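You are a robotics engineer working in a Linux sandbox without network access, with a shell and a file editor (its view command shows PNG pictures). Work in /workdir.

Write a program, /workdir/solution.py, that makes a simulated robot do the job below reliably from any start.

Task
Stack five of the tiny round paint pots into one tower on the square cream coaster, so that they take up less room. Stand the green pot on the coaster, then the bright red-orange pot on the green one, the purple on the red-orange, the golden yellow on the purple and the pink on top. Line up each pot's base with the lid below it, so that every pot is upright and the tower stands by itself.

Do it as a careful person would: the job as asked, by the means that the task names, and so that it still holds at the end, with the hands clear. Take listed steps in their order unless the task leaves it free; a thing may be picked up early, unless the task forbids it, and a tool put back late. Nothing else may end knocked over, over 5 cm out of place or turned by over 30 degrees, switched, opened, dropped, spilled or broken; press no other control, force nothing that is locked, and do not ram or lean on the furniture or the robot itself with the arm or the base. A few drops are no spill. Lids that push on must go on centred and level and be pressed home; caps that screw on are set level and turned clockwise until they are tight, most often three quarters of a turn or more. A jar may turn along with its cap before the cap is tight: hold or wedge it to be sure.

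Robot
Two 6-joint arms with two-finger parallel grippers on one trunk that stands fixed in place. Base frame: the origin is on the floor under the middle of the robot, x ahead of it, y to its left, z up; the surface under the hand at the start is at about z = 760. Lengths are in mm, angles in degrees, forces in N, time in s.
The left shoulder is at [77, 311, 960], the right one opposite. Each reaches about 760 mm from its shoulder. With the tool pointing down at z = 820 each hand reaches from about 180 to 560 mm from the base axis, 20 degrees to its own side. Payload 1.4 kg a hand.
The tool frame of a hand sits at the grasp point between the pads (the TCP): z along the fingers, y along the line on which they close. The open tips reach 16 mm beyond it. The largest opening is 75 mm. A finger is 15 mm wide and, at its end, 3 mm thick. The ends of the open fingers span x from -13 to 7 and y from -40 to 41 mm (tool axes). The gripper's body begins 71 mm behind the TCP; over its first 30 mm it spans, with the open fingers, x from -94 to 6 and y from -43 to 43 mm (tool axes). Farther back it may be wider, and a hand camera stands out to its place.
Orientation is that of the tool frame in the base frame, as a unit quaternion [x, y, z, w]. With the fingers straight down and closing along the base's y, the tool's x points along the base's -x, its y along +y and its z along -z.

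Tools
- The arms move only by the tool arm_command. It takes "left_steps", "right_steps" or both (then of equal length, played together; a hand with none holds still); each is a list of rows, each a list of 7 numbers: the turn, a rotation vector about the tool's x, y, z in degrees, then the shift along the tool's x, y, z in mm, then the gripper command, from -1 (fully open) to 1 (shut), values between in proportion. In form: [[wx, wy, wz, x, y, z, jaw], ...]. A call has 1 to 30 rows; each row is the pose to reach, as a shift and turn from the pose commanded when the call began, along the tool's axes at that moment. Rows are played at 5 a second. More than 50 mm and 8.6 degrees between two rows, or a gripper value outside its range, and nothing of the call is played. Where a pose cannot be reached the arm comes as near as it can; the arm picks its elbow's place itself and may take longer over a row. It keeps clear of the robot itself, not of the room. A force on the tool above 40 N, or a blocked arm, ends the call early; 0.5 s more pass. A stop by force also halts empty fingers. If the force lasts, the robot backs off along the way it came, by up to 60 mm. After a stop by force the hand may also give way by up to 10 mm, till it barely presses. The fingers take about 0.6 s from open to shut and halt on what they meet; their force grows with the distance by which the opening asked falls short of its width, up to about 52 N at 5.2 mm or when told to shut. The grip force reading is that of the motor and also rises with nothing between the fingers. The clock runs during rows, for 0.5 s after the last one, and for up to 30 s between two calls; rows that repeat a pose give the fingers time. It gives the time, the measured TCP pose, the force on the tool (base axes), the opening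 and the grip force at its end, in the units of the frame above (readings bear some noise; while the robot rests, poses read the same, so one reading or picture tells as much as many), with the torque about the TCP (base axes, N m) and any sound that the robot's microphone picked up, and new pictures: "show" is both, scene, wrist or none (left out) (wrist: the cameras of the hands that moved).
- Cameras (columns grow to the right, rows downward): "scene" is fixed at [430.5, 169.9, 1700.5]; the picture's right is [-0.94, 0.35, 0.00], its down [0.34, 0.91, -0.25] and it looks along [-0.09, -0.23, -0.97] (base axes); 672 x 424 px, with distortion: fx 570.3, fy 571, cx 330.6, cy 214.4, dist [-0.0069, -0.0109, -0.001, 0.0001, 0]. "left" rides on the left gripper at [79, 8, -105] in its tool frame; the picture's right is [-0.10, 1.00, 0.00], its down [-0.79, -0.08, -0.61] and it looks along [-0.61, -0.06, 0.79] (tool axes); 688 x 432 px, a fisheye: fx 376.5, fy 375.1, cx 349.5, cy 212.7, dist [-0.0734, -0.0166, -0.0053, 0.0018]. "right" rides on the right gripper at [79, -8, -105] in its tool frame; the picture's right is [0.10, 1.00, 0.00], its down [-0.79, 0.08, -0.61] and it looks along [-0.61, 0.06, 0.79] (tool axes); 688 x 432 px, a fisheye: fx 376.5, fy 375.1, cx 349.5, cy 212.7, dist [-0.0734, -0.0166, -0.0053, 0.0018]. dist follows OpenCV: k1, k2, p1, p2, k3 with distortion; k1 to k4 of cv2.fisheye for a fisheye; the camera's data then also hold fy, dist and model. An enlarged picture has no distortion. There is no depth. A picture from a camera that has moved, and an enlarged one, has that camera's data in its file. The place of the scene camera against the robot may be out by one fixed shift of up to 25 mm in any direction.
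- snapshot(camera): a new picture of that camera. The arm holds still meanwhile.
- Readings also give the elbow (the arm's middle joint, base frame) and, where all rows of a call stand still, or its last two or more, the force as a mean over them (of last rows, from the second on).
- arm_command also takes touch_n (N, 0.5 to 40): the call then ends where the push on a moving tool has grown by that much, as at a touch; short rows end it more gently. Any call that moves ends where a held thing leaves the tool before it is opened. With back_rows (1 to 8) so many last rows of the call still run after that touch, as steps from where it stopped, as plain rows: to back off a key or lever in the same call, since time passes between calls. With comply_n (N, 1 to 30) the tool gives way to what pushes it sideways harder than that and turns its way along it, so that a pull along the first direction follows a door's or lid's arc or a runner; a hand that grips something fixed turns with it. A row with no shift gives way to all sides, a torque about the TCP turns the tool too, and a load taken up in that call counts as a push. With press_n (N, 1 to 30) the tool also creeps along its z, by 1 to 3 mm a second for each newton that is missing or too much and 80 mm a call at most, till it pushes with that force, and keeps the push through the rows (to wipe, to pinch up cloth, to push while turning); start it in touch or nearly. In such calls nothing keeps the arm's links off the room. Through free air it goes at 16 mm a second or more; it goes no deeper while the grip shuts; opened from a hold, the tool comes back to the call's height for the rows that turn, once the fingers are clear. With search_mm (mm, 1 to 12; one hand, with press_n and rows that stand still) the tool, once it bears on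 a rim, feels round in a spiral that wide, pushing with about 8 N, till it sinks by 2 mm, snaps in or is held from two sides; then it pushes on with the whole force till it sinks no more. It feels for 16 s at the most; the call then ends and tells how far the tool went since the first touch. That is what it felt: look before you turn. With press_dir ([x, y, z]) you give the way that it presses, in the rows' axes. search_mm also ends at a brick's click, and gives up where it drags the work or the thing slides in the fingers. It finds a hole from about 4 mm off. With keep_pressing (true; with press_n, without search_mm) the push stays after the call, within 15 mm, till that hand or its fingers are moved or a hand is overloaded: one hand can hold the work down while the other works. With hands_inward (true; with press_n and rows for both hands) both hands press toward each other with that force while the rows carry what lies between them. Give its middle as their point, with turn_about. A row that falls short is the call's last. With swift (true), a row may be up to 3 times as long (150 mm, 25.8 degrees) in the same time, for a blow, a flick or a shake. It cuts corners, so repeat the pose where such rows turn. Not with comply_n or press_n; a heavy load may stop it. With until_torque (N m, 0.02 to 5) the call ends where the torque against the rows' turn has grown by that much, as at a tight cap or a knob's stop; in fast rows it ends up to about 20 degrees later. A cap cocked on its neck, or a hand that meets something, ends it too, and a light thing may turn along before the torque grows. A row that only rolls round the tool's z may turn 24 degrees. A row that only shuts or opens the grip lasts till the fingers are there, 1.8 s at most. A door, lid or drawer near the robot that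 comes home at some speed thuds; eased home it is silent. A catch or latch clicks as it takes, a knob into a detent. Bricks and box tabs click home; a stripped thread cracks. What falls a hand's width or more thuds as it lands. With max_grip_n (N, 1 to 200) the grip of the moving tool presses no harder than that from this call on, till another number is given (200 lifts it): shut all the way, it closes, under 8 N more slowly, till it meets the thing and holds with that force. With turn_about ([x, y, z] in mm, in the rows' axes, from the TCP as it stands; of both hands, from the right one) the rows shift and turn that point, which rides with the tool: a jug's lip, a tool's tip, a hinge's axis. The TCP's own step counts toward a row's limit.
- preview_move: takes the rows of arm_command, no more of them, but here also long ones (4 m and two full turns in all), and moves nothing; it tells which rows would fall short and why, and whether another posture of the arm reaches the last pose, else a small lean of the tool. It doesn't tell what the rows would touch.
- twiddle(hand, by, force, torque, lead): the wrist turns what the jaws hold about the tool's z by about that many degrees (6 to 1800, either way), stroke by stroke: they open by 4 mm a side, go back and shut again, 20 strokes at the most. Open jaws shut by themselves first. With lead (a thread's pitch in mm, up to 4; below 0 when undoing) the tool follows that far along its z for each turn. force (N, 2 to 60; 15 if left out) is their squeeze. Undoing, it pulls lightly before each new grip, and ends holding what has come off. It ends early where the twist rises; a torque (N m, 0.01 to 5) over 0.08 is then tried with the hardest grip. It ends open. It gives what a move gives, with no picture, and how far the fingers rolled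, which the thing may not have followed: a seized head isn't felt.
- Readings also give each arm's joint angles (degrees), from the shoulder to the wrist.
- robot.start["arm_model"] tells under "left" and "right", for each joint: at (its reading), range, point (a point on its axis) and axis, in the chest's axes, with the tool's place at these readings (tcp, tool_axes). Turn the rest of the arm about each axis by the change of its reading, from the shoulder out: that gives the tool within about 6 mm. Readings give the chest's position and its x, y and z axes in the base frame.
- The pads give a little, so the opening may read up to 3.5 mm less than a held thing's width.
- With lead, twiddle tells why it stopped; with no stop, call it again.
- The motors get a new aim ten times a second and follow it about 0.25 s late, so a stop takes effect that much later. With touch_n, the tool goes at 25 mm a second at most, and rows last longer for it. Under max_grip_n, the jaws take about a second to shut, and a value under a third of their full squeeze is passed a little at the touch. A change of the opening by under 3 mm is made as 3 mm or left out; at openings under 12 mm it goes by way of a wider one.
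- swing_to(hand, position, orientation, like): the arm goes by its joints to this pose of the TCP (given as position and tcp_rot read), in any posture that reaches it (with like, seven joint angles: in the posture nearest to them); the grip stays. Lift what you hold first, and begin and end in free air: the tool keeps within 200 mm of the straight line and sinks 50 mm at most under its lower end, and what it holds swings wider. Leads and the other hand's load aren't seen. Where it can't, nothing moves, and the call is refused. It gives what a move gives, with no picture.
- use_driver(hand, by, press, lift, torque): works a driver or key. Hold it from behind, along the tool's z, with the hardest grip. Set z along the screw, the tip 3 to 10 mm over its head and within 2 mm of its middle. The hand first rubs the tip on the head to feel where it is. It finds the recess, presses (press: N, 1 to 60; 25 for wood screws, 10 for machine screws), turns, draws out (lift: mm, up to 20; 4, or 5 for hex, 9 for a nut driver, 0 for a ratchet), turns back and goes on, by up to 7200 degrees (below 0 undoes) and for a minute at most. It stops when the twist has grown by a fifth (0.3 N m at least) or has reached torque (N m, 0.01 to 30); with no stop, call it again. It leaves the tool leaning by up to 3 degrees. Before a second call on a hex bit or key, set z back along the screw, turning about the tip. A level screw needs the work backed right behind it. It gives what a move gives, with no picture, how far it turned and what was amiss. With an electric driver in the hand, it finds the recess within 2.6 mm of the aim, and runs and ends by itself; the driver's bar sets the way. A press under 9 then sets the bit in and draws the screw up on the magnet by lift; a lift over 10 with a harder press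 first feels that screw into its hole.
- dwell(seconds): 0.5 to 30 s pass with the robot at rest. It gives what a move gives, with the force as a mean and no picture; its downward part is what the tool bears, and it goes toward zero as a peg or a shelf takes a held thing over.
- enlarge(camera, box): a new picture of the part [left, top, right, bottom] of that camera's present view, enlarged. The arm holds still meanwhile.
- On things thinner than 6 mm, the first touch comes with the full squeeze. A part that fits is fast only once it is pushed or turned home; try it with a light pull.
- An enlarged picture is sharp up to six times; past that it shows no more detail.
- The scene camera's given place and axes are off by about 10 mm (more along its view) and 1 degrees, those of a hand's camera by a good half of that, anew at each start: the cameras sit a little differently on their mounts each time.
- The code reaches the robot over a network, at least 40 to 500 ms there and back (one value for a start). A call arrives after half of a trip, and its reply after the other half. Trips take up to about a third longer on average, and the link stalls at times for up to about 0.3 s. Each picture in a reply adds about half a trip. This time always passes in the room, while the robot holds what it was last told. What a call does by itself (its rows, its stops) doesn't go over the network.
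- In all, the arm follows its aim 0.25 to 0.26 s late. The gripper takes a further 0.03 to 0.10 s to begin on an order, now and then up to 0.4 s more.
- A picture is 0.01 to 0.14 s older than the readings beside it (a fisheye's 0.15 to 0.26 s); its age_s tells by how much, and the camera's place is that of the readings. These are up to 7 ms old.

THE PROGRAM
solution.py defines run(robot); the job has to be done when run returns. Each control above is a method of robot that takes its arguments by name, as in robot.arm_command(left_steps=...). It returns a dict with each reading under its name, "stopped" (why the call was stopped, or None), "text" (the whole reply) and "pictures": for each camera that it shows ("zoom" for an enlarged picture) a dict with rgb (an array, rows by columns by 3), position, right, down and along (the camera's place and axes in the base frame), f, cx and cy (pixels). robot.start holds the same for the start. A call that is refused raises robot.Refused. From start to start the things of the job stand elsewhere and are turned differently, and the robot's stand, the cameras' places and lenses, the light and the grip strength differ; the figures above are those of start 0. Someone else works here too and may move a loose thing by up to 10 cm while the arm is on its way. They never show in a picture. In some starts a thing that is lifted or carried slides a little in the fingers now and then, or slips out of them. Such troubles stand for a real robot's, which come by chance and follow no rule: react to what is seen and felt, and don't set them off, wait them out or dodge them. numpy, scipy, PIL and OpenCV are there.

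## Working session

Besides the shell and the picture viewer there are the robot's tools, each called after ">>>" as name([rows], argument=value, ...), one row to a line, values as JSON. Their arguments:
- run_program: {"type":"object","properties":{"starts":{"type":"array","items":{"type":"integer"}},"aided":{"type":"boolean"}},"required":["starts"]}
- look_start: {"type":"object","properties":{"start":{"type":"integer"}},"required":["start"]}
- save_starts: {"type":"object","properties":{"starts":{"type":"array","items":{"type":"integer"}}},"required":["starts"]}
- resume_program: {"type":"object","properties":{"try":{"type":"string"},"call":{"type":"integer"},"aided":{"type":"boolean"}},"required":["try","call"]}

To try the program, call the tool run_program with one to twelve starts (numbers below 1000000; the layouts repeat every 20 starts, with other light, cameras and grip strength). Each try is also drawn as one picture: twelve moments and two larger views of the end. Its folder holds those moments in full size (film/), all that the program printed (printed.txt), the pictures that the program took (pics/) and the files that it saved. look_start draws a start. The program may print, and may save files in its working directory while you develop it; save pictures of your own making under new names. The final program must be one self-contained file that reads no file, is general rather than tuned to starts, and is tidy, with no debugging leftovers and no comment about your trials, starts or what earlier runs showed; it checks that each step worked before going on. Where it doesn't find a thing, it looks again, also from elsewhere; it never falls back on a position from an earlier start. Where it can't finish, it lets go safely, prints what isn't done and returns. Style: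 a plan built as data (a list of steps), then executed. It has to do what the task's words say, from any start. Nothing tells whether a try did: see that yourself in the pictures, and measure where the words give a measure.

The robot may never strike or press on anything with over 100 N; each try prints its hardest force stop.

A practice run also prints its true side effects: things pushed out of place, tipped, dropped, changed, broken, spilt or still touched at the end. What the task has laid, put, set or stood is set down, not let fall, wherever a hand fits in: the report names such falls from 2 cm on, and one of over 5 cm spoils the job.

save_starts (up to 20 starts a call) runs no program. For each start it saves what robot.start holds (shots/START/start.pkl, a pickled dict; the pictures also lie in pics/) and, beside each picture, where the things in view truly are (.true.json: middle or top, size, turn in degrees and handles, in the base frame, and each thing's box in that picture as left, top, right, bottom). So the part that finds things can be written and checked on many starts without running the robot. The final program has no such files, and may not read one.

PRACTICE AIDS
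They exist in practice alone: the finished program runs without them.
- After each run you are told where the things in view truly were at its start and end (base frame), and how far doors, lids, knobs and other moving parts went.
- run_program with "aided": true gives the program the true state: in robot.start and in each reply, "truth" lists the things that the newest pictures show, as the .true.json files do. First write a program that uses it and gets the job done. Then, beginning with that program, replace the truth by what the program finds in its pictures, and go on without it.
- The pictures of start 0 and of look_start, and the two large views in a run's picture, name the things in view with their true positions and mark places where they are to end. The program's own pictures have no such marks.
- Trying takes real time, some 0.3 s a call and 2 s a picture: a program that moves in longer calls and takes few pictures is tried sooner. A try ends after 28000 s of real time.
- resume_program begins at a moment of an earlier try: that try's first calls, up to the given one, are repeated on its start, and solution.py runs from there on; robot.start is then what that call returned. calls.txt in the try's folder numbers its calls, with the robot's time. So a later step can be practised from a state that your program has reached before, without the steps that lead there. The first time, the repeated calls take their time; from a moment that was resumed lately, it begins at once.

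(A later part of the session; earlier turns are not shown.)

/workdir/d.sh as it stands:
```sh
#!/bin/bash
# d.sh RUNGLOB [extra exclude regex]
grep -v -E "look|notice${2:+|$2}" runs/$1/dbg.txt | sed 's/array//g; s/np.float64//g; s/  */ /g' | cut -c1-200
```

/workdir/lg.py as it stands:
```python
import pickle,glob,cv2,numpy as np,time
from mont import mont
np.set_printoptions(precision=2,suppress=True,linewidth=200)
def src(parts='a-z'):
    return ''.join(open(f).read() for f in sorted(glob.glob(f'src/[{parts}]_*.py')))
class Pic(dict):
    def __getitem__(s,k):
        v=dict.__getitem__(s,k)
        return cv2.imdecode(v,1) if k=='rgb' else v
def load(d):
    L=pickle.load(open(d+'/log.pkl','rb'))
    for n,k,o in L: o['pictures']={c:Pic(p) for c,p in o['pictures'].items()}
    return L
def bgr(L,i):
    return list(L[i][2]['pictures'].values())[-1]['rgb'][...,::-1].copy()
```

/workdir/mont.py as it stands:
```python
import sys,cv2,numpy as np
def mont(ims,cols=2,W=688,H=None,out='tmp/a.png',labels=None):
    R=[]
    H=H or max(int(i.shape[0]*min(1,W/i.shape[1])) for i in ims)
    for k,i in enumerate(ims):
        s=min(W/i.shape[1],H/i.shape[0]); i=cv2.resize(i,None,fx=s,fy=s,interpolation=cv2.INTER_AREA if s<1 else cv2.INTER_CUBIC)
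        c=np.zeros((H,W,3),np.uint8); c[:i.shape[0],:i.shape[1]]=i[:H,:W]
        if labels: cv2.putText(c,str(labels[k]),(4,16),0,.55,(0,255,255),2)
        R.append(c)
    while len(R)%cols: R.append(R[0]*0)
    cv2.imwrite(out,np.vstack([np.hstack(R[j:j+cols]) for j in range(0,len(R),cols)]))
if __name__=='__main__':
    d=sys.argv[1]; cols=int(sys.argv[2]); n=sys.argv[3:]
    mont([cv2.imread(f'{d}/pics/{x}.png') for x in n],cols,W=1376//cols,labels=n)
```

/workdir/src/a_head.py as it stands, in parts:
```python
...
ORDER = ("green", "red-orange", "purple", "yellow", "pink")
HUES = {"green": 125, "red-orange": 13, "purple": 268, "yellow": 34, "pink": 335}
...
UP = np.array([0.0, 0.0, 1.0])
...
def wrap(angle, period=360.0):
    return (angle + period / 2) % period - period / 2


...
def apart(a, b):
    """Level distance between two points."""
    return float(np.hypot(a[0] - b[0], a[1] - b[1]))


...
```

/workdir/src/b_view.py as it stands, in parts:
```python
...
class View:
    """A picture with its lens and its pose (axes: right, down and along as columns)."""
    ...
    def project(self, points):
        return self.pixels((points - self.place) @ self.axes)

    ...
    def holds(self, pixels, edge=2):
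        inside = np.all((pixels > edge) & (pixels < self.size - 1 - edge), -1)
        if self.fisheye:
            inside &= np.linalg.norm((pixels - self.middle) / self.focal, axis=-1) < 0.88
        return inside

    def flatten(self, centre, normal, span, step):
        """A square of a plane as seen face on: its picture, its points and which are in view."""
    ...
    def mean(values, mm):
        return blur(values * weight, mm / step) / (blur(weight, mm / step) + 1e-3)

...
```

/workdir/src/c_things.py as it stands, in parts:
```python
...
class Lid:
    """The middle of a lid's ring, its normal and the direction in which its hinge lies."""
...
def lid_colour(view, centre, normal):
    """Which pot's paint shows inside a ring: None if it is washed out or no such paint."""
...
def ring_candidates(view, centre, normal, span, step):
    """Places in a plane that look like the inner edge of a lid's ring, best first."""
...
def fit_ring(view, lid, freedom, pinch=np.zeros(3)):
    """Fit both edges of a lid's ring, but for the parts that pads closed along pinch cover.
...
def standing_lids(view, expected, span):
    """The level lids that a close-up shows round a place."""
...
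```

```bash
cd /workdir && cat > exp/vz.py <<'E'
import sys,os,pickle,glob,types
sys.path.insert(0,'/workdir'); os.chdir('/workdir')
from lg import *
m=types.ModuleType('sol'); sys.modules['sol']=m; m.dbg=lambda *a:None
exec(src('a-f'),m.__dict__)
from sol import *
def view(d):
    v=View.__new__(View); v.__dict__.update(d); v.rgb=cv2.imdecode(d['rgb'],1); return v
def items(g='tmp/vis_*.pkl'):
    return [x for f in sorted(glob.glob(g)) for x in pickle.load(open(f,'rb'))]
E
cat > exp/c1.py <<'E'
from vz import *
for x in items():
    if x['kind']!='measure': continue
    z=view(x['zoom']); e=x['expected']
    c=ring_candidates(z,e,UP,x['span'],0.35)[:2]
    lids=standing_lids(z,e,x['span'])
    def hue(l):
        rgb,p,_=z.flatten(l.centre,UP,9,0.5)
        hsv=cv2.cvtColor(np.float32(rgb)/255,cv2.COLOR_RGB2HSV)[np.linalg.norm(p-l.centre,axis=-1)<9]
        pa=hsv[hsv[:,1]>0.27]
        return round(np.degrees(np.angle(np.exp(1j*np.radians(pa[:,0])).mean()))%360) if len(pa) else None, round(len(pa)/len(hsv),2), round(float(np.median(hsv[:,1])),2)
    print(x['run'][4:],x['i'],x['step'],x['name'],[round(float(s),2) for s,_ in c],[(round(float(l.quality),2),hue(l),lid_colour(z,l.centre,UP)) for l in lids])
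E
cd exp && python3 c1.py
```

```text
start1 36 approach green [0.88] [(0.84, (126, 1.0, 0.65), 'green')]
start1 38 approach green [0.88] [(0.88, (126, 1.0, 0.65), 'green')]
start1 42 grip green [0.91] [(0.93, (126, 1.0, 0.65), 'green')]
start1 66 check green [0.84] [(0.77, (127, 1.0, 0.68), 'green')]
start1 70 approach red-orange [0.91, 0.5] [(0.79, (13, 1.0, 0.84), 'red-orange')]
start1 74 grip red-orange [0.9] [(0.86, (13, 1.0, 0.81), 'red-orange')]
start1 83 approach red-orange [0.9] [(0.83, (14, 1.0, 0.84), 'red-orange')]
start1 87 grip red-orange [0.91] [(0.86, (13, 1.0, 0.82), 'red-orange')]
start1 96 carry green [0.79] [(0.47, (118, 1.0, 0.57), 'green')]
start10 35 approach green [0.86] [(0.93, (124, 1.0, 0.62), 'green')]
start10 37 approach green [0.9] [(0.95, (124, 1.0, 0.61), 'green')]
start10 41 grip green [0.91] [(0.95, (122, 1.0, 0.64), 'green')]
start10 71 check green [0.83] [(0.84, (125, 1.0, 0.66), 'green')]
start10 76 approach red-orange [0.9] [(0.83, (16, 1.0, 0.99), 'red-orange')]
start10 80 grip red-orange [0.89] [(0.88, (14, 1.0, 0.98), 'red-orange')]
start10 89 carry green [0.83] [(0.83, (112, 1.0, 0.65), 'green')]
start10 105 check red-orange [0.85] [(0.8, (14, 1.0, 0.98), 'red-orange')]
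start10 109 approach purple [0.86] [(0.88, (284, 1.0, 0.54), 'purple')]
start10 113 grip purple [0.86] [(0.89, (284, 0.81, 0.5), 'purple')]
start3 36 find green [0.83] [(0.69, (117, 1.0, 0.58), 'green')]
start3 41 approach green [0.89] [(0.89, (121, 1.0, 0.62), 'green')]
start3 43 approach green [0.9] [(0.91, (121, 1.0, 0.63), 'green')]
start3 47 grip green [0.89] [(0.91, (120, 1.0, 0.64), 'green')]
start3 83 check green [0.76] [(0.67, (123, 1.0, 0.68), 'green')]
start3 88 approach red-orange [0.68] [(0.74, (16, 0.89, 0.53), 'red-orange')]
start3 95 approach red-orange [0.58] [(0.76, (17, 0.35, 0.04), 'red-orange')]
start3 99 grip red-orange [0.67] [(0.79, (14, 0.95, 0.6), 'red-orange')]
start3 116 carry green [0.64, 0.41] [(0.56, (76, 0.26, 0.0), None)]
start3 165 check red-orange [0.67] [(0.71, (14, 0.94, 0.57), 'red-orange')]
start3 168 find purple [0.66] [(0.67, (287, 0.97, 0.39), 'purple')]
start3 172 approach purple [0.77] [(0.86, (303, 1.0, 0.38), 'pink')]
start3 175 find purple [0.78] [(0.76, (285, 1.0, 0.52), 'purple')]
start3 179 approach purple [0.78] [(0.86, (296, 1.0, 0.43), 'purple')]
start3 183 grip purple [0.83] [(0.82, (336, 0.73, 0.29), 'pink')]
start3 188 find purple [0.77] [(0.77, (286, 1.0, 0.51), 'purple')]
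start3 192 approach purple [0.76] [(0.88, (299, 1.0, 0.39), 'purple')]
start3 196 grip purple [0.83] [(0.83, (331, 0.81, 0.3), 'pink')]
start3 201 find purple [0.78] [(0.78, (286, 1.0, 0.51), 'purple')]
start3 205 approach purple [0.76] [(0.86, (297, 1.0, 0.41), 'purple')]
start3 209 grip purple [0.83] [(0.84, (332, 0.82, 0.3), 'pink')]
start3 214 find purple [0.78] [(0.78, (286, 1.0, 0.52), 'purple')]
start3 218 approach purple [0.81] [(0.87, (293, 1.0, 0.46), 'purple')]
start3 222 grip purple [0.83] [(0.83, (331, 0.79, 0.3), 'pink')]
start3 227 find purple [0.78] [(0.77, (286, 1.0, 0.51), 'purple')]
start3 231 approach purple [0.77] [(0.86, (297, 1.0, 0.41), 'purple')]
start3 235 grip purple [0.83] [(0.84, (331, 0.8, 0.3), 'pink')]
start4 39 approach green [0.9] [(0.89, (124, 1.0, 0.66), 'green')]
start4 41 approach green [0.89] [(0.91, (124, 1.0, 0.66), 'green')]
start4 45 grip green [0.9] [(0.92, (121, 1.0, 0.66), 'green')]
start4 69 check green [0.82] [(0.7, (126, 1.0, 0.71), 'green')]
start4 76 approach red-orange [0.9, 0.43] [(0.64, (13, 0.99, 0.84), 'red-orange')]
start4 80 grip red-orange [0.89] [(0.78, (13, 1.0, 0.81), 'red-orange')]
start4 95 carry green [0.79] [(0.55, (116, 1.0, 0.49), 'green')]
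start6 36 approach green [0.79] [(0.82, (96, 1.0, 0.4), 'green')]
start6 38 approach green [0.83] [(0.83, (96, 1.0, 0.4), 'green')]
start6 42 grip green [0.73] [(0.82, (78, 0.44, 0.26), None)]
start7 38 approach green [0.88, 0.42] [(0.88, (112, 0.97, 0.5), 'green')]
start7 40 approach green [0.89] [(0.89, (112, 0.97, 0.48), 'green')]
start7 44 grip green [0.89] [(0.81, (104, 1.0, 0.49), 'green')]
start7 76 check green [0.83] [(0.74, (107, 1.0, 0.5), 'green')]
start7 80 approach red-orange [] []
start7 83 find red-orange [0.87, 0.44] [(0.61, (15, 0.91, 0.8), 'red-orange')]
start7 87 approach red-orange [0.88] [(0.7, (14, 1.0, 0.88), 'red-orange')]
start7 91 grip red-orange [0.89] [(0.73, (13, 1.0, 0.84), 'red-orange')]
start7 104 carry green [0.84] [(0.62, (117, 1.0, 0.55), 'green')]
```

```bash
cd /workdir && cat tr.py | head -30; python3 - <<'E'
from lg import *
L=load('runs/014_start3')
for i in (0,172,183): 
    print(L[i][0]); 
    for t in L[i][2].get('truth',[]): print('  ',t)
E
```

```text
import sys
from lg import *
for d in sorted(glob.glob(f'runs/{sys.argv[1]}')):
    L=load(d); last={}; print(d)
    for i,(n,k,o) in enumerate(L):
        for t in o.get('truth') or []:
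            if 'size' not in t: continue
            c=np.array(t['centre']); key=t['name']
            if key in ('lid','wooden bead'): continue
            if key in last and (np.linalg.norm(c-last[key][1])>float(sys.argv[2]) or abs(t['tilt']-last[key][2])>8):
                q=[x[2] for x in L[:i+1] if 'left_position' in x[2]][-1]; hands=[np.round(q[s+'_position']) for s in ('left','right')]
                near=min(hands,key=lambda h:np.linalg.norm(h-c))
                if np.linalg.norm(near-c)>35 or len(sys.argv)>3: print(' ',last[key][0],'->',i,key,last[key][1],c,'yaw',t['yaw'],'tilt',t['tilt'],'hand',near)
            last[key]=(i,c,t['tilt'])
start
   {'name': 'green paint pot', 'centre': [431.0, 134.0, 769.0], 'size': [24.0, 24.0, 18.0], 'yaw': 135.0, 'tilt': 0, 'foot_top_z': [760.0, 777.0]}
   {'name': 'square clay coaster', 'centre': [537.0, 35.0, 764.0], 'size': [70.0, 70.0, 8.0], 'yaw': -108.0, 'tilt': 0, 'foot_top_z': [760.0, 768.0]}
   {'name': 'orange paint pot', 'centre': [622.0, -28.0, 769.0], 'size': [24.0, 24.0, 18.0], 'yaw': 135.0, 'tilt': 0, 'foot_top_z': [760.0, 777.0]}
   {'name': 'purple paint pot', 'centre': [516.0, 120.0, 769.0], 'size': [24.0, 24.0, 18.0], 'yaw': 135.0, 'tilt': 0, 'foot_top_z': [760.0, 777.0]}
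   {'name': 'yellow paint pot', 'centre': [403.0, 49.0, 769.0], 'size': [24.0, 24.0, 18.0], 'yaw': 135.0, 'tilt': 0, 'foot_top_z': [760.0, 777.0]}
   {'name': 'pink paint pot', 'centre': [566.0, -85.0, 769.0], 'size': [24.0, 24.0, 18.0], 'yaw': 135.0, 'tilt': 0, 'foot_top_z': [760.0, 777.0]}
   {'name': 'green paint pot lid', 'centre': [432.0, 134.0, 779.0], 'handles': [[442.0, 123.0, 779.0]], 'moves': 'turns', 'axis': [-0.71, -0.71, 0.0], 'pivot': [419.0, 147.0, 778.0], 'now': -0.0, 'shut_open': [0.0, 150.0]}
   {'name': 'tea light carton lid', 'centre': [418.0, -293.0, 829.0], 'handles': [[436.0, -319.0, 829.0]], 'moves': 'turns', 'axis': [-0.82, -0.57, 0.0], 'pivot': [399.0, -267.0, 829.0], 'now': -0.0, 'shut_open': [0.0, 170.0]}
   {'name': 'yellow paint pot lid', 'centre': [403.0, 49.0, 779.0], 'handles': [[414.0, 39.0, 779.0]], 'moves': 'turns', 'axis': [-0.71, -0.71, 0.0], 'pivot': [391.0, 62.0, 778.0], 'now': -0.0, 'shut_open': [0.0, 150.0]}
   {'name': 'tea light carton', 'centre': [417.0, -292.0, 794.0], 'size': [60.0, 60.0, 68.0], 'yaw': 125.0, 'tilt': 0, 'foot_top_z': [760.0, 828.0]}
   {'name': 'purple paint pot lid', 'centre': [517.0, 120.0, 779.0], 'handles': [[527.0, 109.0, 779.0]], 'moves': 'turns', 'axis': [-0.71, -0.71, 0.0], 'pivot': [504.0, 133.0, 778.0], 'now': -0.0, 'shut_open': [0.0, 150.0]}
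   {'name': 'lid', 'centre': [477.0, -325.0, 868.0], 'size': [24.0, 24.0, 16.0], 'yaw': 135.0, 'tilt': 0, 'foot_top_z': [860.0, 876.0]}
   {'name': 'oil bottle', 'centre': [477.0, -325.0, 816.0], 'size': [40.0, 40.0, 113.0], 'yaw': 135.0, 'tilt': 0, 'foot_top_z': [760.0, 873.0]}
   {'name': 'pink paint pot lid', 'centre': [566.0, -85.0, 779.0], 'handles': [[577.0, -96.0, 779.0]], 'moves': 'turns', 'axis': [-0.71, -0.71, 0.0], 'pivot': [553.0, -72.0, 778.0], 'now': -0.0, 'shut_open': [0.0, 150.0]}
   {'name': 'toffee bag', 'centre': [560.0, -285.0, 785.0], 'size': [200.0, 88.0, 49.0], 'yaw': 120.0, 'tilt': 0, 'foot_top_z': [760.0, 809.0]}
   {'name': 'orange paint pot lid', 'centre': [623.0, -29.0, 779.0], 'handles': [[633.0, -39.0, 779.0]], 'moves': 'turns', 'axis': [-0.71, -0.71, 0.0], 'pivot': [610.0, -16.0, 778.0], 'now': -0.0, 'shut_open': [0.0, 150.0]}
enlarge
   {'name': 'green paint pot', 'centre': [539.0, 36.0, 777.0], 'size': [24.0, 24.0, 18.0], 'yaw': 45.0, 'tilt': 0, 'foot_top_z': [768.0, 785.0]}
   {'name': 'square clay coaster', 'centre': [537.0, 35.0, 764.0], 'size': [70.0, 70.0, 8.0], 'yaw': -108.0, 'tilt': 0, 'foot_top_z': [760.0, 768.0]}
   {'name': 'orange paint pot', 'centre': [539.0, 36.0, 797.0], 'size': [24.0, 24.0, 18.0], 'yaw': 135.0, 'tilt': 0, 'foot_top_z': [788.0, 805.0]}
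   {'name': 'purple paint pot', 'centre': [516.0, 120.0, 769.0], 'size': [24.0, 24.0, 18.0], 'yaw': 135.0, 'tilt': 0, 'foot_top_z': [760.0, 777.0]}
   {'name': 'yellow paint pot', 'centre': [403.0, 49.0, 769.0], 'size': [24.0, 24.0, 18.0], 'yaw': 135.0, 'tilt': 0, 'foot_top_z': [760.0, 777.0]}
   {'name': 'pink paint pot', 'centre': [566.0, -85.0, 769.0], 'size': [24.0, 24.0, 18.0], 'yaw': 135.0, 'tilt': 0, 'foot_top_z': [760.0, 777.0]}
   {'name': 'purple paint pot lid', 'centre': [517.0, 120.0, 779.0], 'handles': [[527.0, 109.0, 779.0]], 'moves': 'turns', 'axis': [-0.71, -0.71, 0.0], 'pivot': [504.0, 133.0, 778.0], 'now': -0.0, 'shut_open': [0.0, 150.0]}
   {'name': 'orange paint pot lid', 'centre': [539.0, 36.0, 807.0], 'handles': [[550.0, 25.0, 807.0]], 'moves': 'turns', 'axis': [-0.71, -0.71, 0.0], 'pivot': [526.0, 48.0, 806.0], 'now': -0.0, 'shut_open': [0.0, 150.0]}
   {'name': 'green paint pot lid', 'centre': [539.0, 35.0, 787.0], 'handles': [[528.0, 25.0, 787.0]], 'moves': 'turns', 'axis': [-0.71, 0.7, 0.0], 'pivot': [551.0, 48.0, 786.0], 'now': -0.0, 'shut_open': [0.0, 150.0]}
   {'name': 'yellow paint pot lid', 'centre': [403.0, 49.0, 779.0], 'handles': [[414.0, 39.0, 779.0]], 'moves': 'turns', 'axis': [-0.71, -0.71, 0.0], 'pivot': [391.0, 62.0, 778.0], 'now': -0.0, 'shut_open': [0.0, 150.0]}
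   {'name': 'pink paint pot lid', 'centre': [566.0, -85.0, 779.0], 'handles': [[577.0, -96.0, 779.0]], 'moves': 'turns', 'axis': [-0.71, -0.71, 0.0], 'pivot': [553.0, -72.0, 778.0], 'now': -0.0, 'shut_open': [0.0, 150.0]}
   {'name': 'damp clay cup', 'centre': [276.0, -565.0, 789.0], 'size': [42.0, 41.0, 40.0], 'yaw': 135.0, 'tilt': 0, 'foot_top_z': [769.0, 809.0]}
   {'name': 'ware board', 'centre': [262.0, -573.0, 764.0], 'size': [240.0, 130.0, 9.0], 'yaw': 135.0, 'tilt': 0, 'foot_top_z': [760.0, 769.0]}
   {'name': 'damp clay bowl', 'centre': [309.0, -639.0, 785.0], 'size': [58.0, 57.0, 31.0], 'yaw': 135.0, 'tilt': 0, 'foot_top_z': [769.0, 800.0]}
   {'name': 'wire loop tool', 'centre': [198.0, -662.0, 765.0], 'size': [144.0, 14.0, 12.0], 'yaw': 139.0, 'tilt': 30, 'foot_top_z': [756.0, 774.0]}
   {'name': 'rubber stamp', 'centre': [120.0, -679.0, 799.0], 'size': [62.0, 32.0, 78.0], 'yaw': 149.0, 'tilt': 0, 'foot_top_z': [760.0, 838.0], 'handles': [[120.0, -679.0, 821.0]]}
enlarge
   {'name': 'green paint pot', 'centre': [539.0, 36.0, 777.0], 'size': [24.0, 24.0, 18.0], 'yaw': 45.0, 'tilt': 0, 'foot_top_z': [768.0, 785.0]}
   {'name': 'square clay coaster', 'centre': [537.0, 35.0, 764.0], 'size': [70.0, 70.0, 8.0], 'yaw': -108.0, 'tilt': 0, 'foot_top_z': [760.0, 768.0]}
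   {'name': 'orange paint pot', 'centre': [539.0, 36.0, 797.0], 'size': [24.0, 24.0, 18.0], 'yaw': 135.0, 'tilt': 0, 'foot_top_z': [788.0, 805.0]}
   {'name': 'purple paint pot', 'centre': [516.0, 120.0, 769.0], 'size': [24.0, 24.0, 18.0], 'yaw': 135.0, 'tilt': 0, 'foot_top_z': [760.0, 777.0]}
   {'name': 'yellow paint pot', 'centre': [403.0, 49.0, 769.0], 'size': [24.0, 24.0, 18.0], 'yaw': 135.0, 'tilt': 0, 'foot_top_z': [760.0, 777.0]}
   {'name': 'pink paint pot', 'centre': [566.0, -85.0, 769.0], 'size': [24.0, 24.0, 18.0], 'yaw': 135.0, 'tilt': 0, 'foot_top_z': [760.0, 777.0]}
   {'name': 'purple paint pot lid', 'centre': [517.0, 120.0, 779.0], 'handles': [[527.0, 109.0, 779.0]], 'moves': 'turns', 'axis': [-0.71, -0.71, 0.0], 'pivot': [504.0, 133.0, 778.0], 'now': -0.0, 'shut_open': [0.0, 150.0]}
   {'name': 'orange paint pot lid', 'centre': [539.0, 36.0, 807.0], 'handles': [[550.0, 25.0, 807.0]], 'moves': 'turns', 'axis': [-0.71, -0.71, 0.0], 'pivot': [526.0, 48.0, 806.0], 'now': -0.0, 'shut_open': [0.0, 150.0]}
   {'name': 'green paint pot lid', 'centre': [539.0, 35.0, 787.0], 'handles': [[528.0, 25.0, 787.0]], 'moves': 'turns', 'axis': [-0.71, 0.7, 0.0], 'pivot': [551.0, 48.0, 786.0], 'now': -0.0, 'shut_open': [0.0, 150.0]}
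   {'name': 'yellow paint pot lid', 'centre': [403.0, 49.0, 779.0], 'handles': [[414.0, 39.0, 779.0]], 'moves': 'turns', 'axis': [-0.71, -0.71, 0.0], 'pivot': [391.0, 62.0, 778.0], 'now': -0.0, 'shut_open': [0.0, 150.0]}
   {'name': 'pink paint pot lid', 'centre': [566.0, -85.0, 779.0], 'handles': [[577.0, -96.0, 779.0]], 'moves': 'turns', 'axis': [-0.71, -0.71, 0.0], 'pivot': [553.0, -72.0, 778.0], 'now': -0.0, 'shut_open': [0.0, 150.0]}
   {'name': 'damp clay cup', 'centre': [276.0, -565.0, 789.0], 'size': [42.0, 41.0, 40.0], 'yaw': 135.0, 'tilt': 0, 'foot_top_z': [769.0, 809.0]}
   {'name': 'ware board', 'centre': [262.0, -573.0, 764.0], 'size': [240.0, 130.0, 9.0], 'yaw': 135.0, 'tilt': 0, 'foot_top_z': [760.0, 769.0]}
   {'name': 'damp clay bowl', 'centre': [309.0, -639.0, 785.0], 'size': [58.0, 57.0, 31.0], 'yaw': 135.0, 'tilt': 0, 'foot_top_z': [769.0, 800.0]}
   {'name': 'wire loop tool', 'centre': [198.0, -662.0, 765.0], 'size': [144.0, 14.0, 12.0], 'yaw': 139.0, 'tilt': 30, 'foot_top_z': [756.0, 774.0]}
   {'name': 'rubber stamp', 'centre': [120.0, -679.0, 799.0], 'size': [62.0, 32.0, 78.0], 'yaw': 149.0, 'tilt': 0, 'foot_top_z': [760.0, 838.0], 'handles': [[120.0, -679.0, 821.0]]}
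```

```bash
cd /workdir/exp && cat > c2.py <<'E'
from vz import *
N={'green':'green','orange':'red-orange','purple':'purple','yellow':'yellow','pink':'pink'}
runs=sorted(glob.glob('runs/0*'))[int(sys.argv[1])::2]
out=[]
for d in runs:
    if not os.path.exists(d+'/log.pkl'): continue
    try: L=load(d)
    except Exception as e: print(d,e); continue
    for i,(n,k,o) in enumerate(L):
        if n!='enlarge' or not o.get('truth'): continue
        pots={N[t['name'].split()[0]]:np.array(t['centre'])+[0,0,11] for t in o['truth'] if t['name'].endswith('paint pot') and t['name'].split()[0] in N and t['tilt']<10}
        p=o['pictures']['zoom']; v=View({kk:p[kk] for kk in p})
        for name,c in pots.items():
            if any(q is not c and apart(q,c)<12 and q[2]>c[2] for q in pots.values()): continue
            if not v.holds(v.project(c),60) or (c-v.place)@v.axes[:,2]<0: continue
            dist=np.linalg.norm(c-v.place)
            if k['camera']!='scene' and (dist>330 or (v.place[2]-c[2])/dist<0.3): continue
            cand=ring_candidates(v,c,UP,30 if dist>200 else 16,0.5)[:1]
            if not cand or cand[0][0]<0.55: continue
            place=cand[0][1]
            if dist<200:
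                l=fit_ring(v,Lid(place,UP),3)
                if l and l.quality>0.4: place=l.centre
                elif cand[0][0]<0.7: continue
            rgb,_,_=v.flatten(place,UP,20,0.5)
            out.append(dict(run=d[5:],i=i,name=name,cam=k['camera'],dist=dist,rgb=rgb,score=cand[0][0]))
pickle.dump(out,open(f'tmp/col{sys.argv[1]}.pkl','wb')); print(len(out))
E
time (python3 c2.py 0 & python3 c2.py 1; wait)
```

```text
Traceback (most recent call last):
  File "/workdir/exp/c2.py", line 12, in <module>
    p=o['pictures']['zoom']; v=View({kk:p[kk] for kk in p})
                                        ~^^^^
  File "/workdir/lg.py", line 9, in __getitem__
    return cv2.imdecode(v,1) if k=='rgb' else v
           ~~~~~~~~~~~~^^^^^
cv2.error: OpenCV(4.12.0) /io/opencv/modules/imgcodecs/src/loadsave.cpp:1268: error: (-215:Assertion failed) buf.checkVector(1, CV_8U) > 0 in function 'imdecode_'

Traceback (most recent call last):
  File "/workdir/exp/c2.py", line 12, in <module>
    p=o['pictures']['zoom']; v=View({kk:p[kk] for kk in p})
                                        ~^^^^
  File "/workdir/lg.py", line 9, in __getitem__
    return cv2.imdecode(v,1) if k=='rgb' else v
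           ~~~~~~~~~~~~^^^^^
cv2.error: OpenCV(4.12.0) /io/opencv/modules/imgcodecs/src/loadsave.cpp:1268: error: (-215:Assertion failed) buf.checkVector(1, CV_8U) > 0 in function 'imdecode_'


real	0m0.495s
user	0m0.823s
sys	0m0.095s
```

```bash
cd /workdir/exp && sed -i "s/runs=sorted(glob.glob('runs\/0\*'))\[/runs=[r for r in sorted(glob.glob('runs\/0*')) if r>='runs\/004'][/" c2.py && time (python3 c2.py 0 2>&1 | tail -3 & python3 c2.py 1 2>&1 | tail -3; wait)
```

```text
221
181
real	0m11.820s
user	0m22.093s
sys	0m0.633s
```

```bash
cd /workdir/exp && cat > c3.py <<'E'
from vz import *
D=pickle.load(open('tmp/col0.pkl','rb'))+pickle.load(open('tmp/col1.pkl','rb'))
t=np.arange(-20,20.1,0.5); R=np.hypot(*np.meshgrid(t,t))
def circ(h,w=None): return np.degrees(np.angle(np.sum(np.exp(1j*np.radians(h))*(1 if w is None else w))))%360
def old(rgb):
    hsv=cv2.cvtColor(np.float32(rgb)/255,cv2.COLOR_RGB2HSV)[R<9]; p=hsv[hsv[:,1]>0.27]
    return (circ(p[:,0]),len(p)/len(hsv)) if len(p) else (np.nan,0)
def top(rgb,r=11.3,q=85):
    hsv=cv2.cvtColor(np.float32(rgb)/255,cv2.COLOR_RGB2HSV)[R<r]; p=hsv[hsv[:,1]>=np.percentile(hsv[:,1],q)]
    return circ(p[:,0]),p[:,1].mean()
def dark(rgb,r=11.3,q=15):
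    hsv=cv2.cvtColor(np.float32(rgb)/255,cv2.COLOR_RGB2HSV)[R<r]; m=rgb.min(-1)[R<r]; p=hsv[m<=np.percentile(m,q)]
    return circ(p[:,0]),p[:,1].mean()
def wb(rgb):
    ring=np.float32(rgb[(R>12.2)&(R<13.2)]); w=np.median(ring,0); w/=w.max()
    return top(np.clip(rgb/w,0,None)*0.6)
for f in (old,top,dark,wb):
    print(f.__name__)
    for n in ORDER:
        for cam in (0,1):
            v=np.array([f(d['rgb']) for d in D if d['name']==n and (d['cam']=='scene')==cam])
            if len(v)==0: continue
            h=HUES[n]+wrap(v[:,0]-HUES[n])
            print(f'  {n:11}{"scene" if cam else "hand "} {len(v):3}',np.round(np.nanpercentile(h,[0,3,25,50,75,97,100])),'sat',np.percentile(v[:,1],[0,5,50]))
E
python3 c3.py
```

```text
old
  green      hand  106 [ 31.  73. 112. 121. 124. 127. 127.] sat [0.85 0.89 1.  ]
  green      scene  12 [117. 117. 120. 123. 123. 124. 124.] sat [0.96 0.96 1.  ]
  red-orange hand   49 [11. 12. 13. 13. 14. 16. 17.] sat [0.92 0.94 1.  ]
  red-orange scene  15 [12. 13. 14. 14. 14. 15. 15.] sat [0.91 0.97 1.  ]
  purple     hand   63 [271. 273. 276. 280. 287. 296. 300.] sat [0.   0.09 1.  ]
  purple     scene   8 [269. 269. 269. 272. 274. 277. 277.] sat [0.7  0.7  0.91]
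  yellow     hand   82 [29. 30. 32. 34. 36. 40. 47.] sat [0.78 0.89 1.  ]
  yellow     scene  17 [33. 34. 35. 38. 38. 41. 41.] sat [0.97 0.97 1.  ]
  pink       hand   37 [338. 339. 343. 344. 346. 350. 352.] sat [0.79 0.9  1.  ]
  pink       scene  13 [338. 338. 338. 339. 340. 340. 340.] sat [0.9 0.9 1. ]
top
  green      hand  106 [ 31.  82. 118. 123. 125. 127. 127.] sat [0.37 0.43 0.67]
  green      scene  12 [111. 111. 118. 122. 123. 124. 124.] sat [0.36 0.36 0.48]
  red-orange hand   49 [12. 12. 13. 13. 15. 16. 17.] sat [0.64 0.71 0.87]
  red-orange scene  15 [13. 13. 13. 14. 14. 14. 14.] sat [0.68 0.7  0.79]
  purple     hand   63 [271. 273. 276. 279. 283. 293. 312.] sat [0.28 0.35 0.54]
  purple     scene   8 [270. 270. 270. 272. 274. 277. 277.] sat [0.42 0.42 0.44]
  yellow     hand   82 [31. 31. 33. 34. 35. 37. 41.] sat [0.53 0.59 0.69]
  yellow     scene  17 [31. 33. 34. 36. 37. 37. 38.] sat [0.57 0.57 0.61]
  pink       hand   37 [340. 340. 343. 344. 346. 348. 349.] sat [0.49 0.51 0.59]
  pink       scene  13 [340. 340. 340. 341. 343. 343. 343.] sat [0.47 0.47 0.51]
dark
  green      hand  106 [ 31.  77. 111. 117. 121. 126. 126.] sat [0.35 0.4  0.63]
  green      scene  12 [106. 106. 112. 114. 117. 118. 118.] sat [0.34 0.34 0.45]
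  red-orange hand   49 [12. 12. 13. 14. 14. 16. 17.] sat [0.62 0.7  0.86]
  red-orange scene  15 [12. 13. 13. 14. 14. 15. 15.] sat [0.67 0.69 0.78]
  purple     hand   63 [273. 274. 279. 282. 288. 296. 311.] sat [0.27 0.32 0.49]
  purple     scene   8 [272. 272. 272. 281. 282. 284. 284.] sat [0.35 0.35 0.36]
  yellow     hand   82 [30. 31. 32. 33. 34. 36. 39.] sat [0.33 0.54 0.69]
  yellow     scene  17 [30. 31. 34. 35. 35. 37. 37.] sat [0.53 0.53 0.6 ]
  pink       hand   37 [342. 344. 345. 346. 347. 350. 353.] sat [0.47 0.49 0.57]
  pink       scene  13 [342. 342. 345. 347. 349. 350. 350.] sat [0.45 0.45 0.49]
wb
  green      hand  106 [ 36.  97. 126. 130. 132. 133. 135.] sat [0.27 0.41 0.68]
  green      scene  12 [129. 129. 131. 134. 134. 135. 135.] sat [0.35 0.35 0.47]
  red-orange hand   49 [10. 13. 14. 16. 18. 20. 31.] sat [0.58 0.59 0.81]
  red-orange scene  15 [12. 13. 15. 16. 16. 16. 16.] sat [0.58 0.6  0.72]
  purple     hand   63 [262. 263. 265. 268. 271. 276. 279.] sat [0.29 0.37 0.54]
  purple     scene   8 [262. 262. 262. 262. 262. 262. 262.] sat [0.46 0.46 0.47]
  yellow     hand   82 [34. 35. 37. 37. 39. 44. 48.] sat [0.4  0.44 0.58]
  yellow     scene  17 [37. 37. 39. 40. 43. 43. 43.] sat [0.44 0.44 0.5 ]
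  pink       hand   37 [325. 326. 331. 334. 336. 338. 340.] sat [0.41 0.43 0.52]
  pink       scene  13 [320. 320. 324. 326. 326. 329. 330.] sat [0.39 0.39 0.43]
```

```bash
cd /workdir/exp && cat > c4.py <<'E'
from vz import *
t=np.arange(-20,20.1,0.5); R=np.hypot(*np.meshgrid(t,t))
def circ(h,w=None): return np.degrees(np.angle(np.sum(np.exp(1j*np.radians(h))*(1 if w is None else w))))%360
def top(rgb,r=11.3,q=85):
    hsv=cv2.cvtColor(np.float32(rgb)/255,cv2.COLOR_RGB2HSV)[R<r]; p=hsv[hsv[:,1]>=np.percentile(hsv[:,1],q)]
    return round(circ(p[:,0])),round(float(p[:,1].mean()),2)
def wb(rgb,p=1):
    ring=np.float32(rgb[(R>12.2)&(R<13.2)]); w=np.median(ring,0); w/=w.max()
    return top(np.clip(rgb/w**p,0,None)*0.6)
for x in items():
    if x['kind']!='measure' or x['run'] not in('014_start3','014_start6'): continue
    z=view(x['zoom']); e=x['expected']
    for l in standing_lids(z,e,x['span']):
        rgb=z.flatten(l.centre,UP,20,0.5)[0]
        print(x['run'][4:],x['i'],x['step'],x['name'],top(rgb),top(rgb,11.7,93),wb(rgb),wb(rgb,.5))
for run,i in (('014_start7',242),('014_start10',209)):
    L=load('runs/'+run); o=L[i][2]; p=o['pictures']['zoom']; v=View({kk:p[kk] for kk in p})
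    c=[np.array(t['centre'])+[0,0,11] for t in o['truth'] if t['name']=='pink paint pot'][0]
    for dz in (-6,-3,0,3,6):
        cand=ring_candidates(v,c+[0,0,dz],UP,25,0.35)[:2]
        r=[]
        for s,pl in cand:
            l=fit_ring(v,Lid(pl,UP),3)
            r.append((round(float(s),2),l and (round(float(l.quality),2),l.centre-c,lid_colour(v,l.centre,UP),top(v.flatten(l.centre,UP,20,0.5)[0]))))
        print(run,dz,r)
E
python3 c4.py; cd ..; ./d.sh 014_start7 | tail -32 | head -24
```

```text
start3 36 find green (116, 0.6) (115, 0.6) (131, 0.61) (124, 0.59)
start3 41 approach green (120, 0.63) (120, 0.64) (130, 0.67) (126, 0.65)
start3 43 approach green (120, 0.64) (119, 0.65) (130, 0.67) (126, 0.66)
start3 47 grip green (116, 0.66) (116, 0.66) (131, 0.67) (127, 0.66)
start3 83 check green (124, 0.69) (124, 0.69) (131, 0.72) (128, 0.7)
start3 88 approach red-orange (13, 0.68) (13, 0.7) (15, 0.52) (14, 0.61)
start3 95 approach red-orange (13, 0.72) (13, 0.76) (15, 0.59) (14, 0.66)
start3 99 grip red-orange (13, 0.72) (13, 0.74) (14, 0.59) (14, 0.66)
start3 116 carry green (87, 0.42) (90, 0.44) (201, 0.28) (99, 0.36)
start3 165 check red-orange (13, 0.65) (13, 0.67) (12, 0.48) (13, 0.58)
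start3 168 find purple (285, 0.44) (284, 0.45) (262, 0.5) (272, 0.48)
start3 172 approach purple (291, 0.47) (289, 0.49) (268, 0.52) (278, 0.49)
start3 175 find purple (284, 0.53) (284, 0.53) (265, 0.58) (274, 0.55)
start3 179 approach purple (287, 0.51) (286, 0.52) (267, 0.55) (276, 0.53)
start3 183 grip purple (322, 0.35) (320, 0.37) (279, 0.33) (302, 0.31)
start3 188 find purple (285, 0.53) (284, 0.53) (265, 0.58) (274, 0.55)
start3 192 approach purple (288, 0.49) (287, 0.5) (266, 0.54) (276, 0.52)
start3 196 grip purple (319, 0.36) (318, 0.38) (277, 0.35) (299, 0.32)
start3 201 find purple (285, 0.53) (284, 0.53) (265, 0.58) (274, 0.55)
start3 205 approach purple (288, 0.5) (287, 0.51) (266, 0.54) (276, 0.52)
start3 209 grip purple (319, 0.37) (319, 0.38) (278, 0.36) (299, 0.33)
start3 214 find purple (284, 0.53) (284, 0.53) (265, 0.58) (274, 0.56)
start3 218 approach purple (287, 0.51) (286, 0.51) (267, 0.55) (276, 0.53)
start3 222 grip purple (319, 0.36) (318, 0.37) (277, 0.35) (298, 0.32)
start3 227 find purple (285, 0.53) (285, 0.53) (265, 0.58) (274, 0.55)
start3 231 approach purple (288, 0.5) (287, 0.51) (267, 0.55) (276, 0.52)
start3 235 grip purple (319, 0.36) (318, 0.38) (278, 0.35) (299, 0.32)
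start6 36 approach green (104, 0.49) (101, 0.52) (114, 0.41) (108, 0.45)
start6 38 approach green (104, 0.5) (101, 0.52) (114, 0.42) (108, 0.46)
start6 42 grip green (89, 0.39) (91, 0.42) (99, 0.31) (94, 0.35)
014_start7 -6 [(0.47, (0.51, array([ 6.42, -4.68, -4.55]), 'red-orange', (352, 0.49)))]
014_start7 -3 [(0.41, (0.38, array([ 4.42, -4.33, -2.77]), 'red-orange', (352, 0.49)))]
014_start7 0 [(0.42, (0.57, array([ 0.43, -1.75,  0.63]), 'red-orange', (352, 0.49)))]
014_start7 3 []
014_start7 6 []
014_start10 -6 []
014_start10 -3 []
014_start10 0 []
014_start10 3 [(0.44, (0.42, array([-5.31,  3.12,  2.64]), 'red-orange', (354, 0.49)))]
014_start10 6 [(0.52, (0.39, array([-7.73,  4.98,  4.93]), 'red-orange', (354, 0.49)))]
[225] setting 2.1 10.0
[228] held (([-1.84, 0.28, 7.03]), ([-0.53, 0. , -0.85]), 0.6, 0.65) 24.4
[228] coaster None [497. -11. 768.]
[229] measure yellow (([497.41, -9.22, 847.12]), ([0.15, 0.01, 0.43]), 0.68, 'yellow')
[229] STEP stack ['pink']
[232] held (([-1.77, 0.36, 6.72]), ([-0.52, 0. , -0.85]), 0.2, 0.62) 24.4
[232] lower 14.0 [-1.22 -0.37 12.85] [0.8, 0.9, -0.2]
[235] held (([-2.23, 0.31, 7.42]), ([-0.52, 0.01, -0.86]), 0.9, 0.63) 24.4
[235] lower 5.0 [-0.41 -1.26 5.42] [-3.8, -2.9, -1.7]
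[235] below (0.47, ([ 0.1, 0. , -0.3]))
[238] held (([-1.93, 0.33, 7.04]), ([-0.52, 0. , -0.85]), 0.3, 0.68) 24.4
[238] lower -1.0 [ 0.21 0.53 -0.25] [-1.2, -1.3, -1.0]
[240] STEP check ['pink']
[242] measure pink None
[242] CHECK pink None
[242] TROUBLE the pink pot is not seen to stand true
[242] STEP let_go []
[244] STEP inspect []
[246] coaster (0.28366791942242525, ([497., -12., 768.])) [497. -11. 768.]
[247] measure pink (([495.95, -8.75, 867.49]), ([-1.46, 0.47, 0.38]), 0.8, 'pink')
[247] Traceback (most recent call last):
 File "solution.py", line 1286, in run
 _real_run(_Rec(robot))
 ~~~~~~~~~^^^^^^^^^^^^^
```

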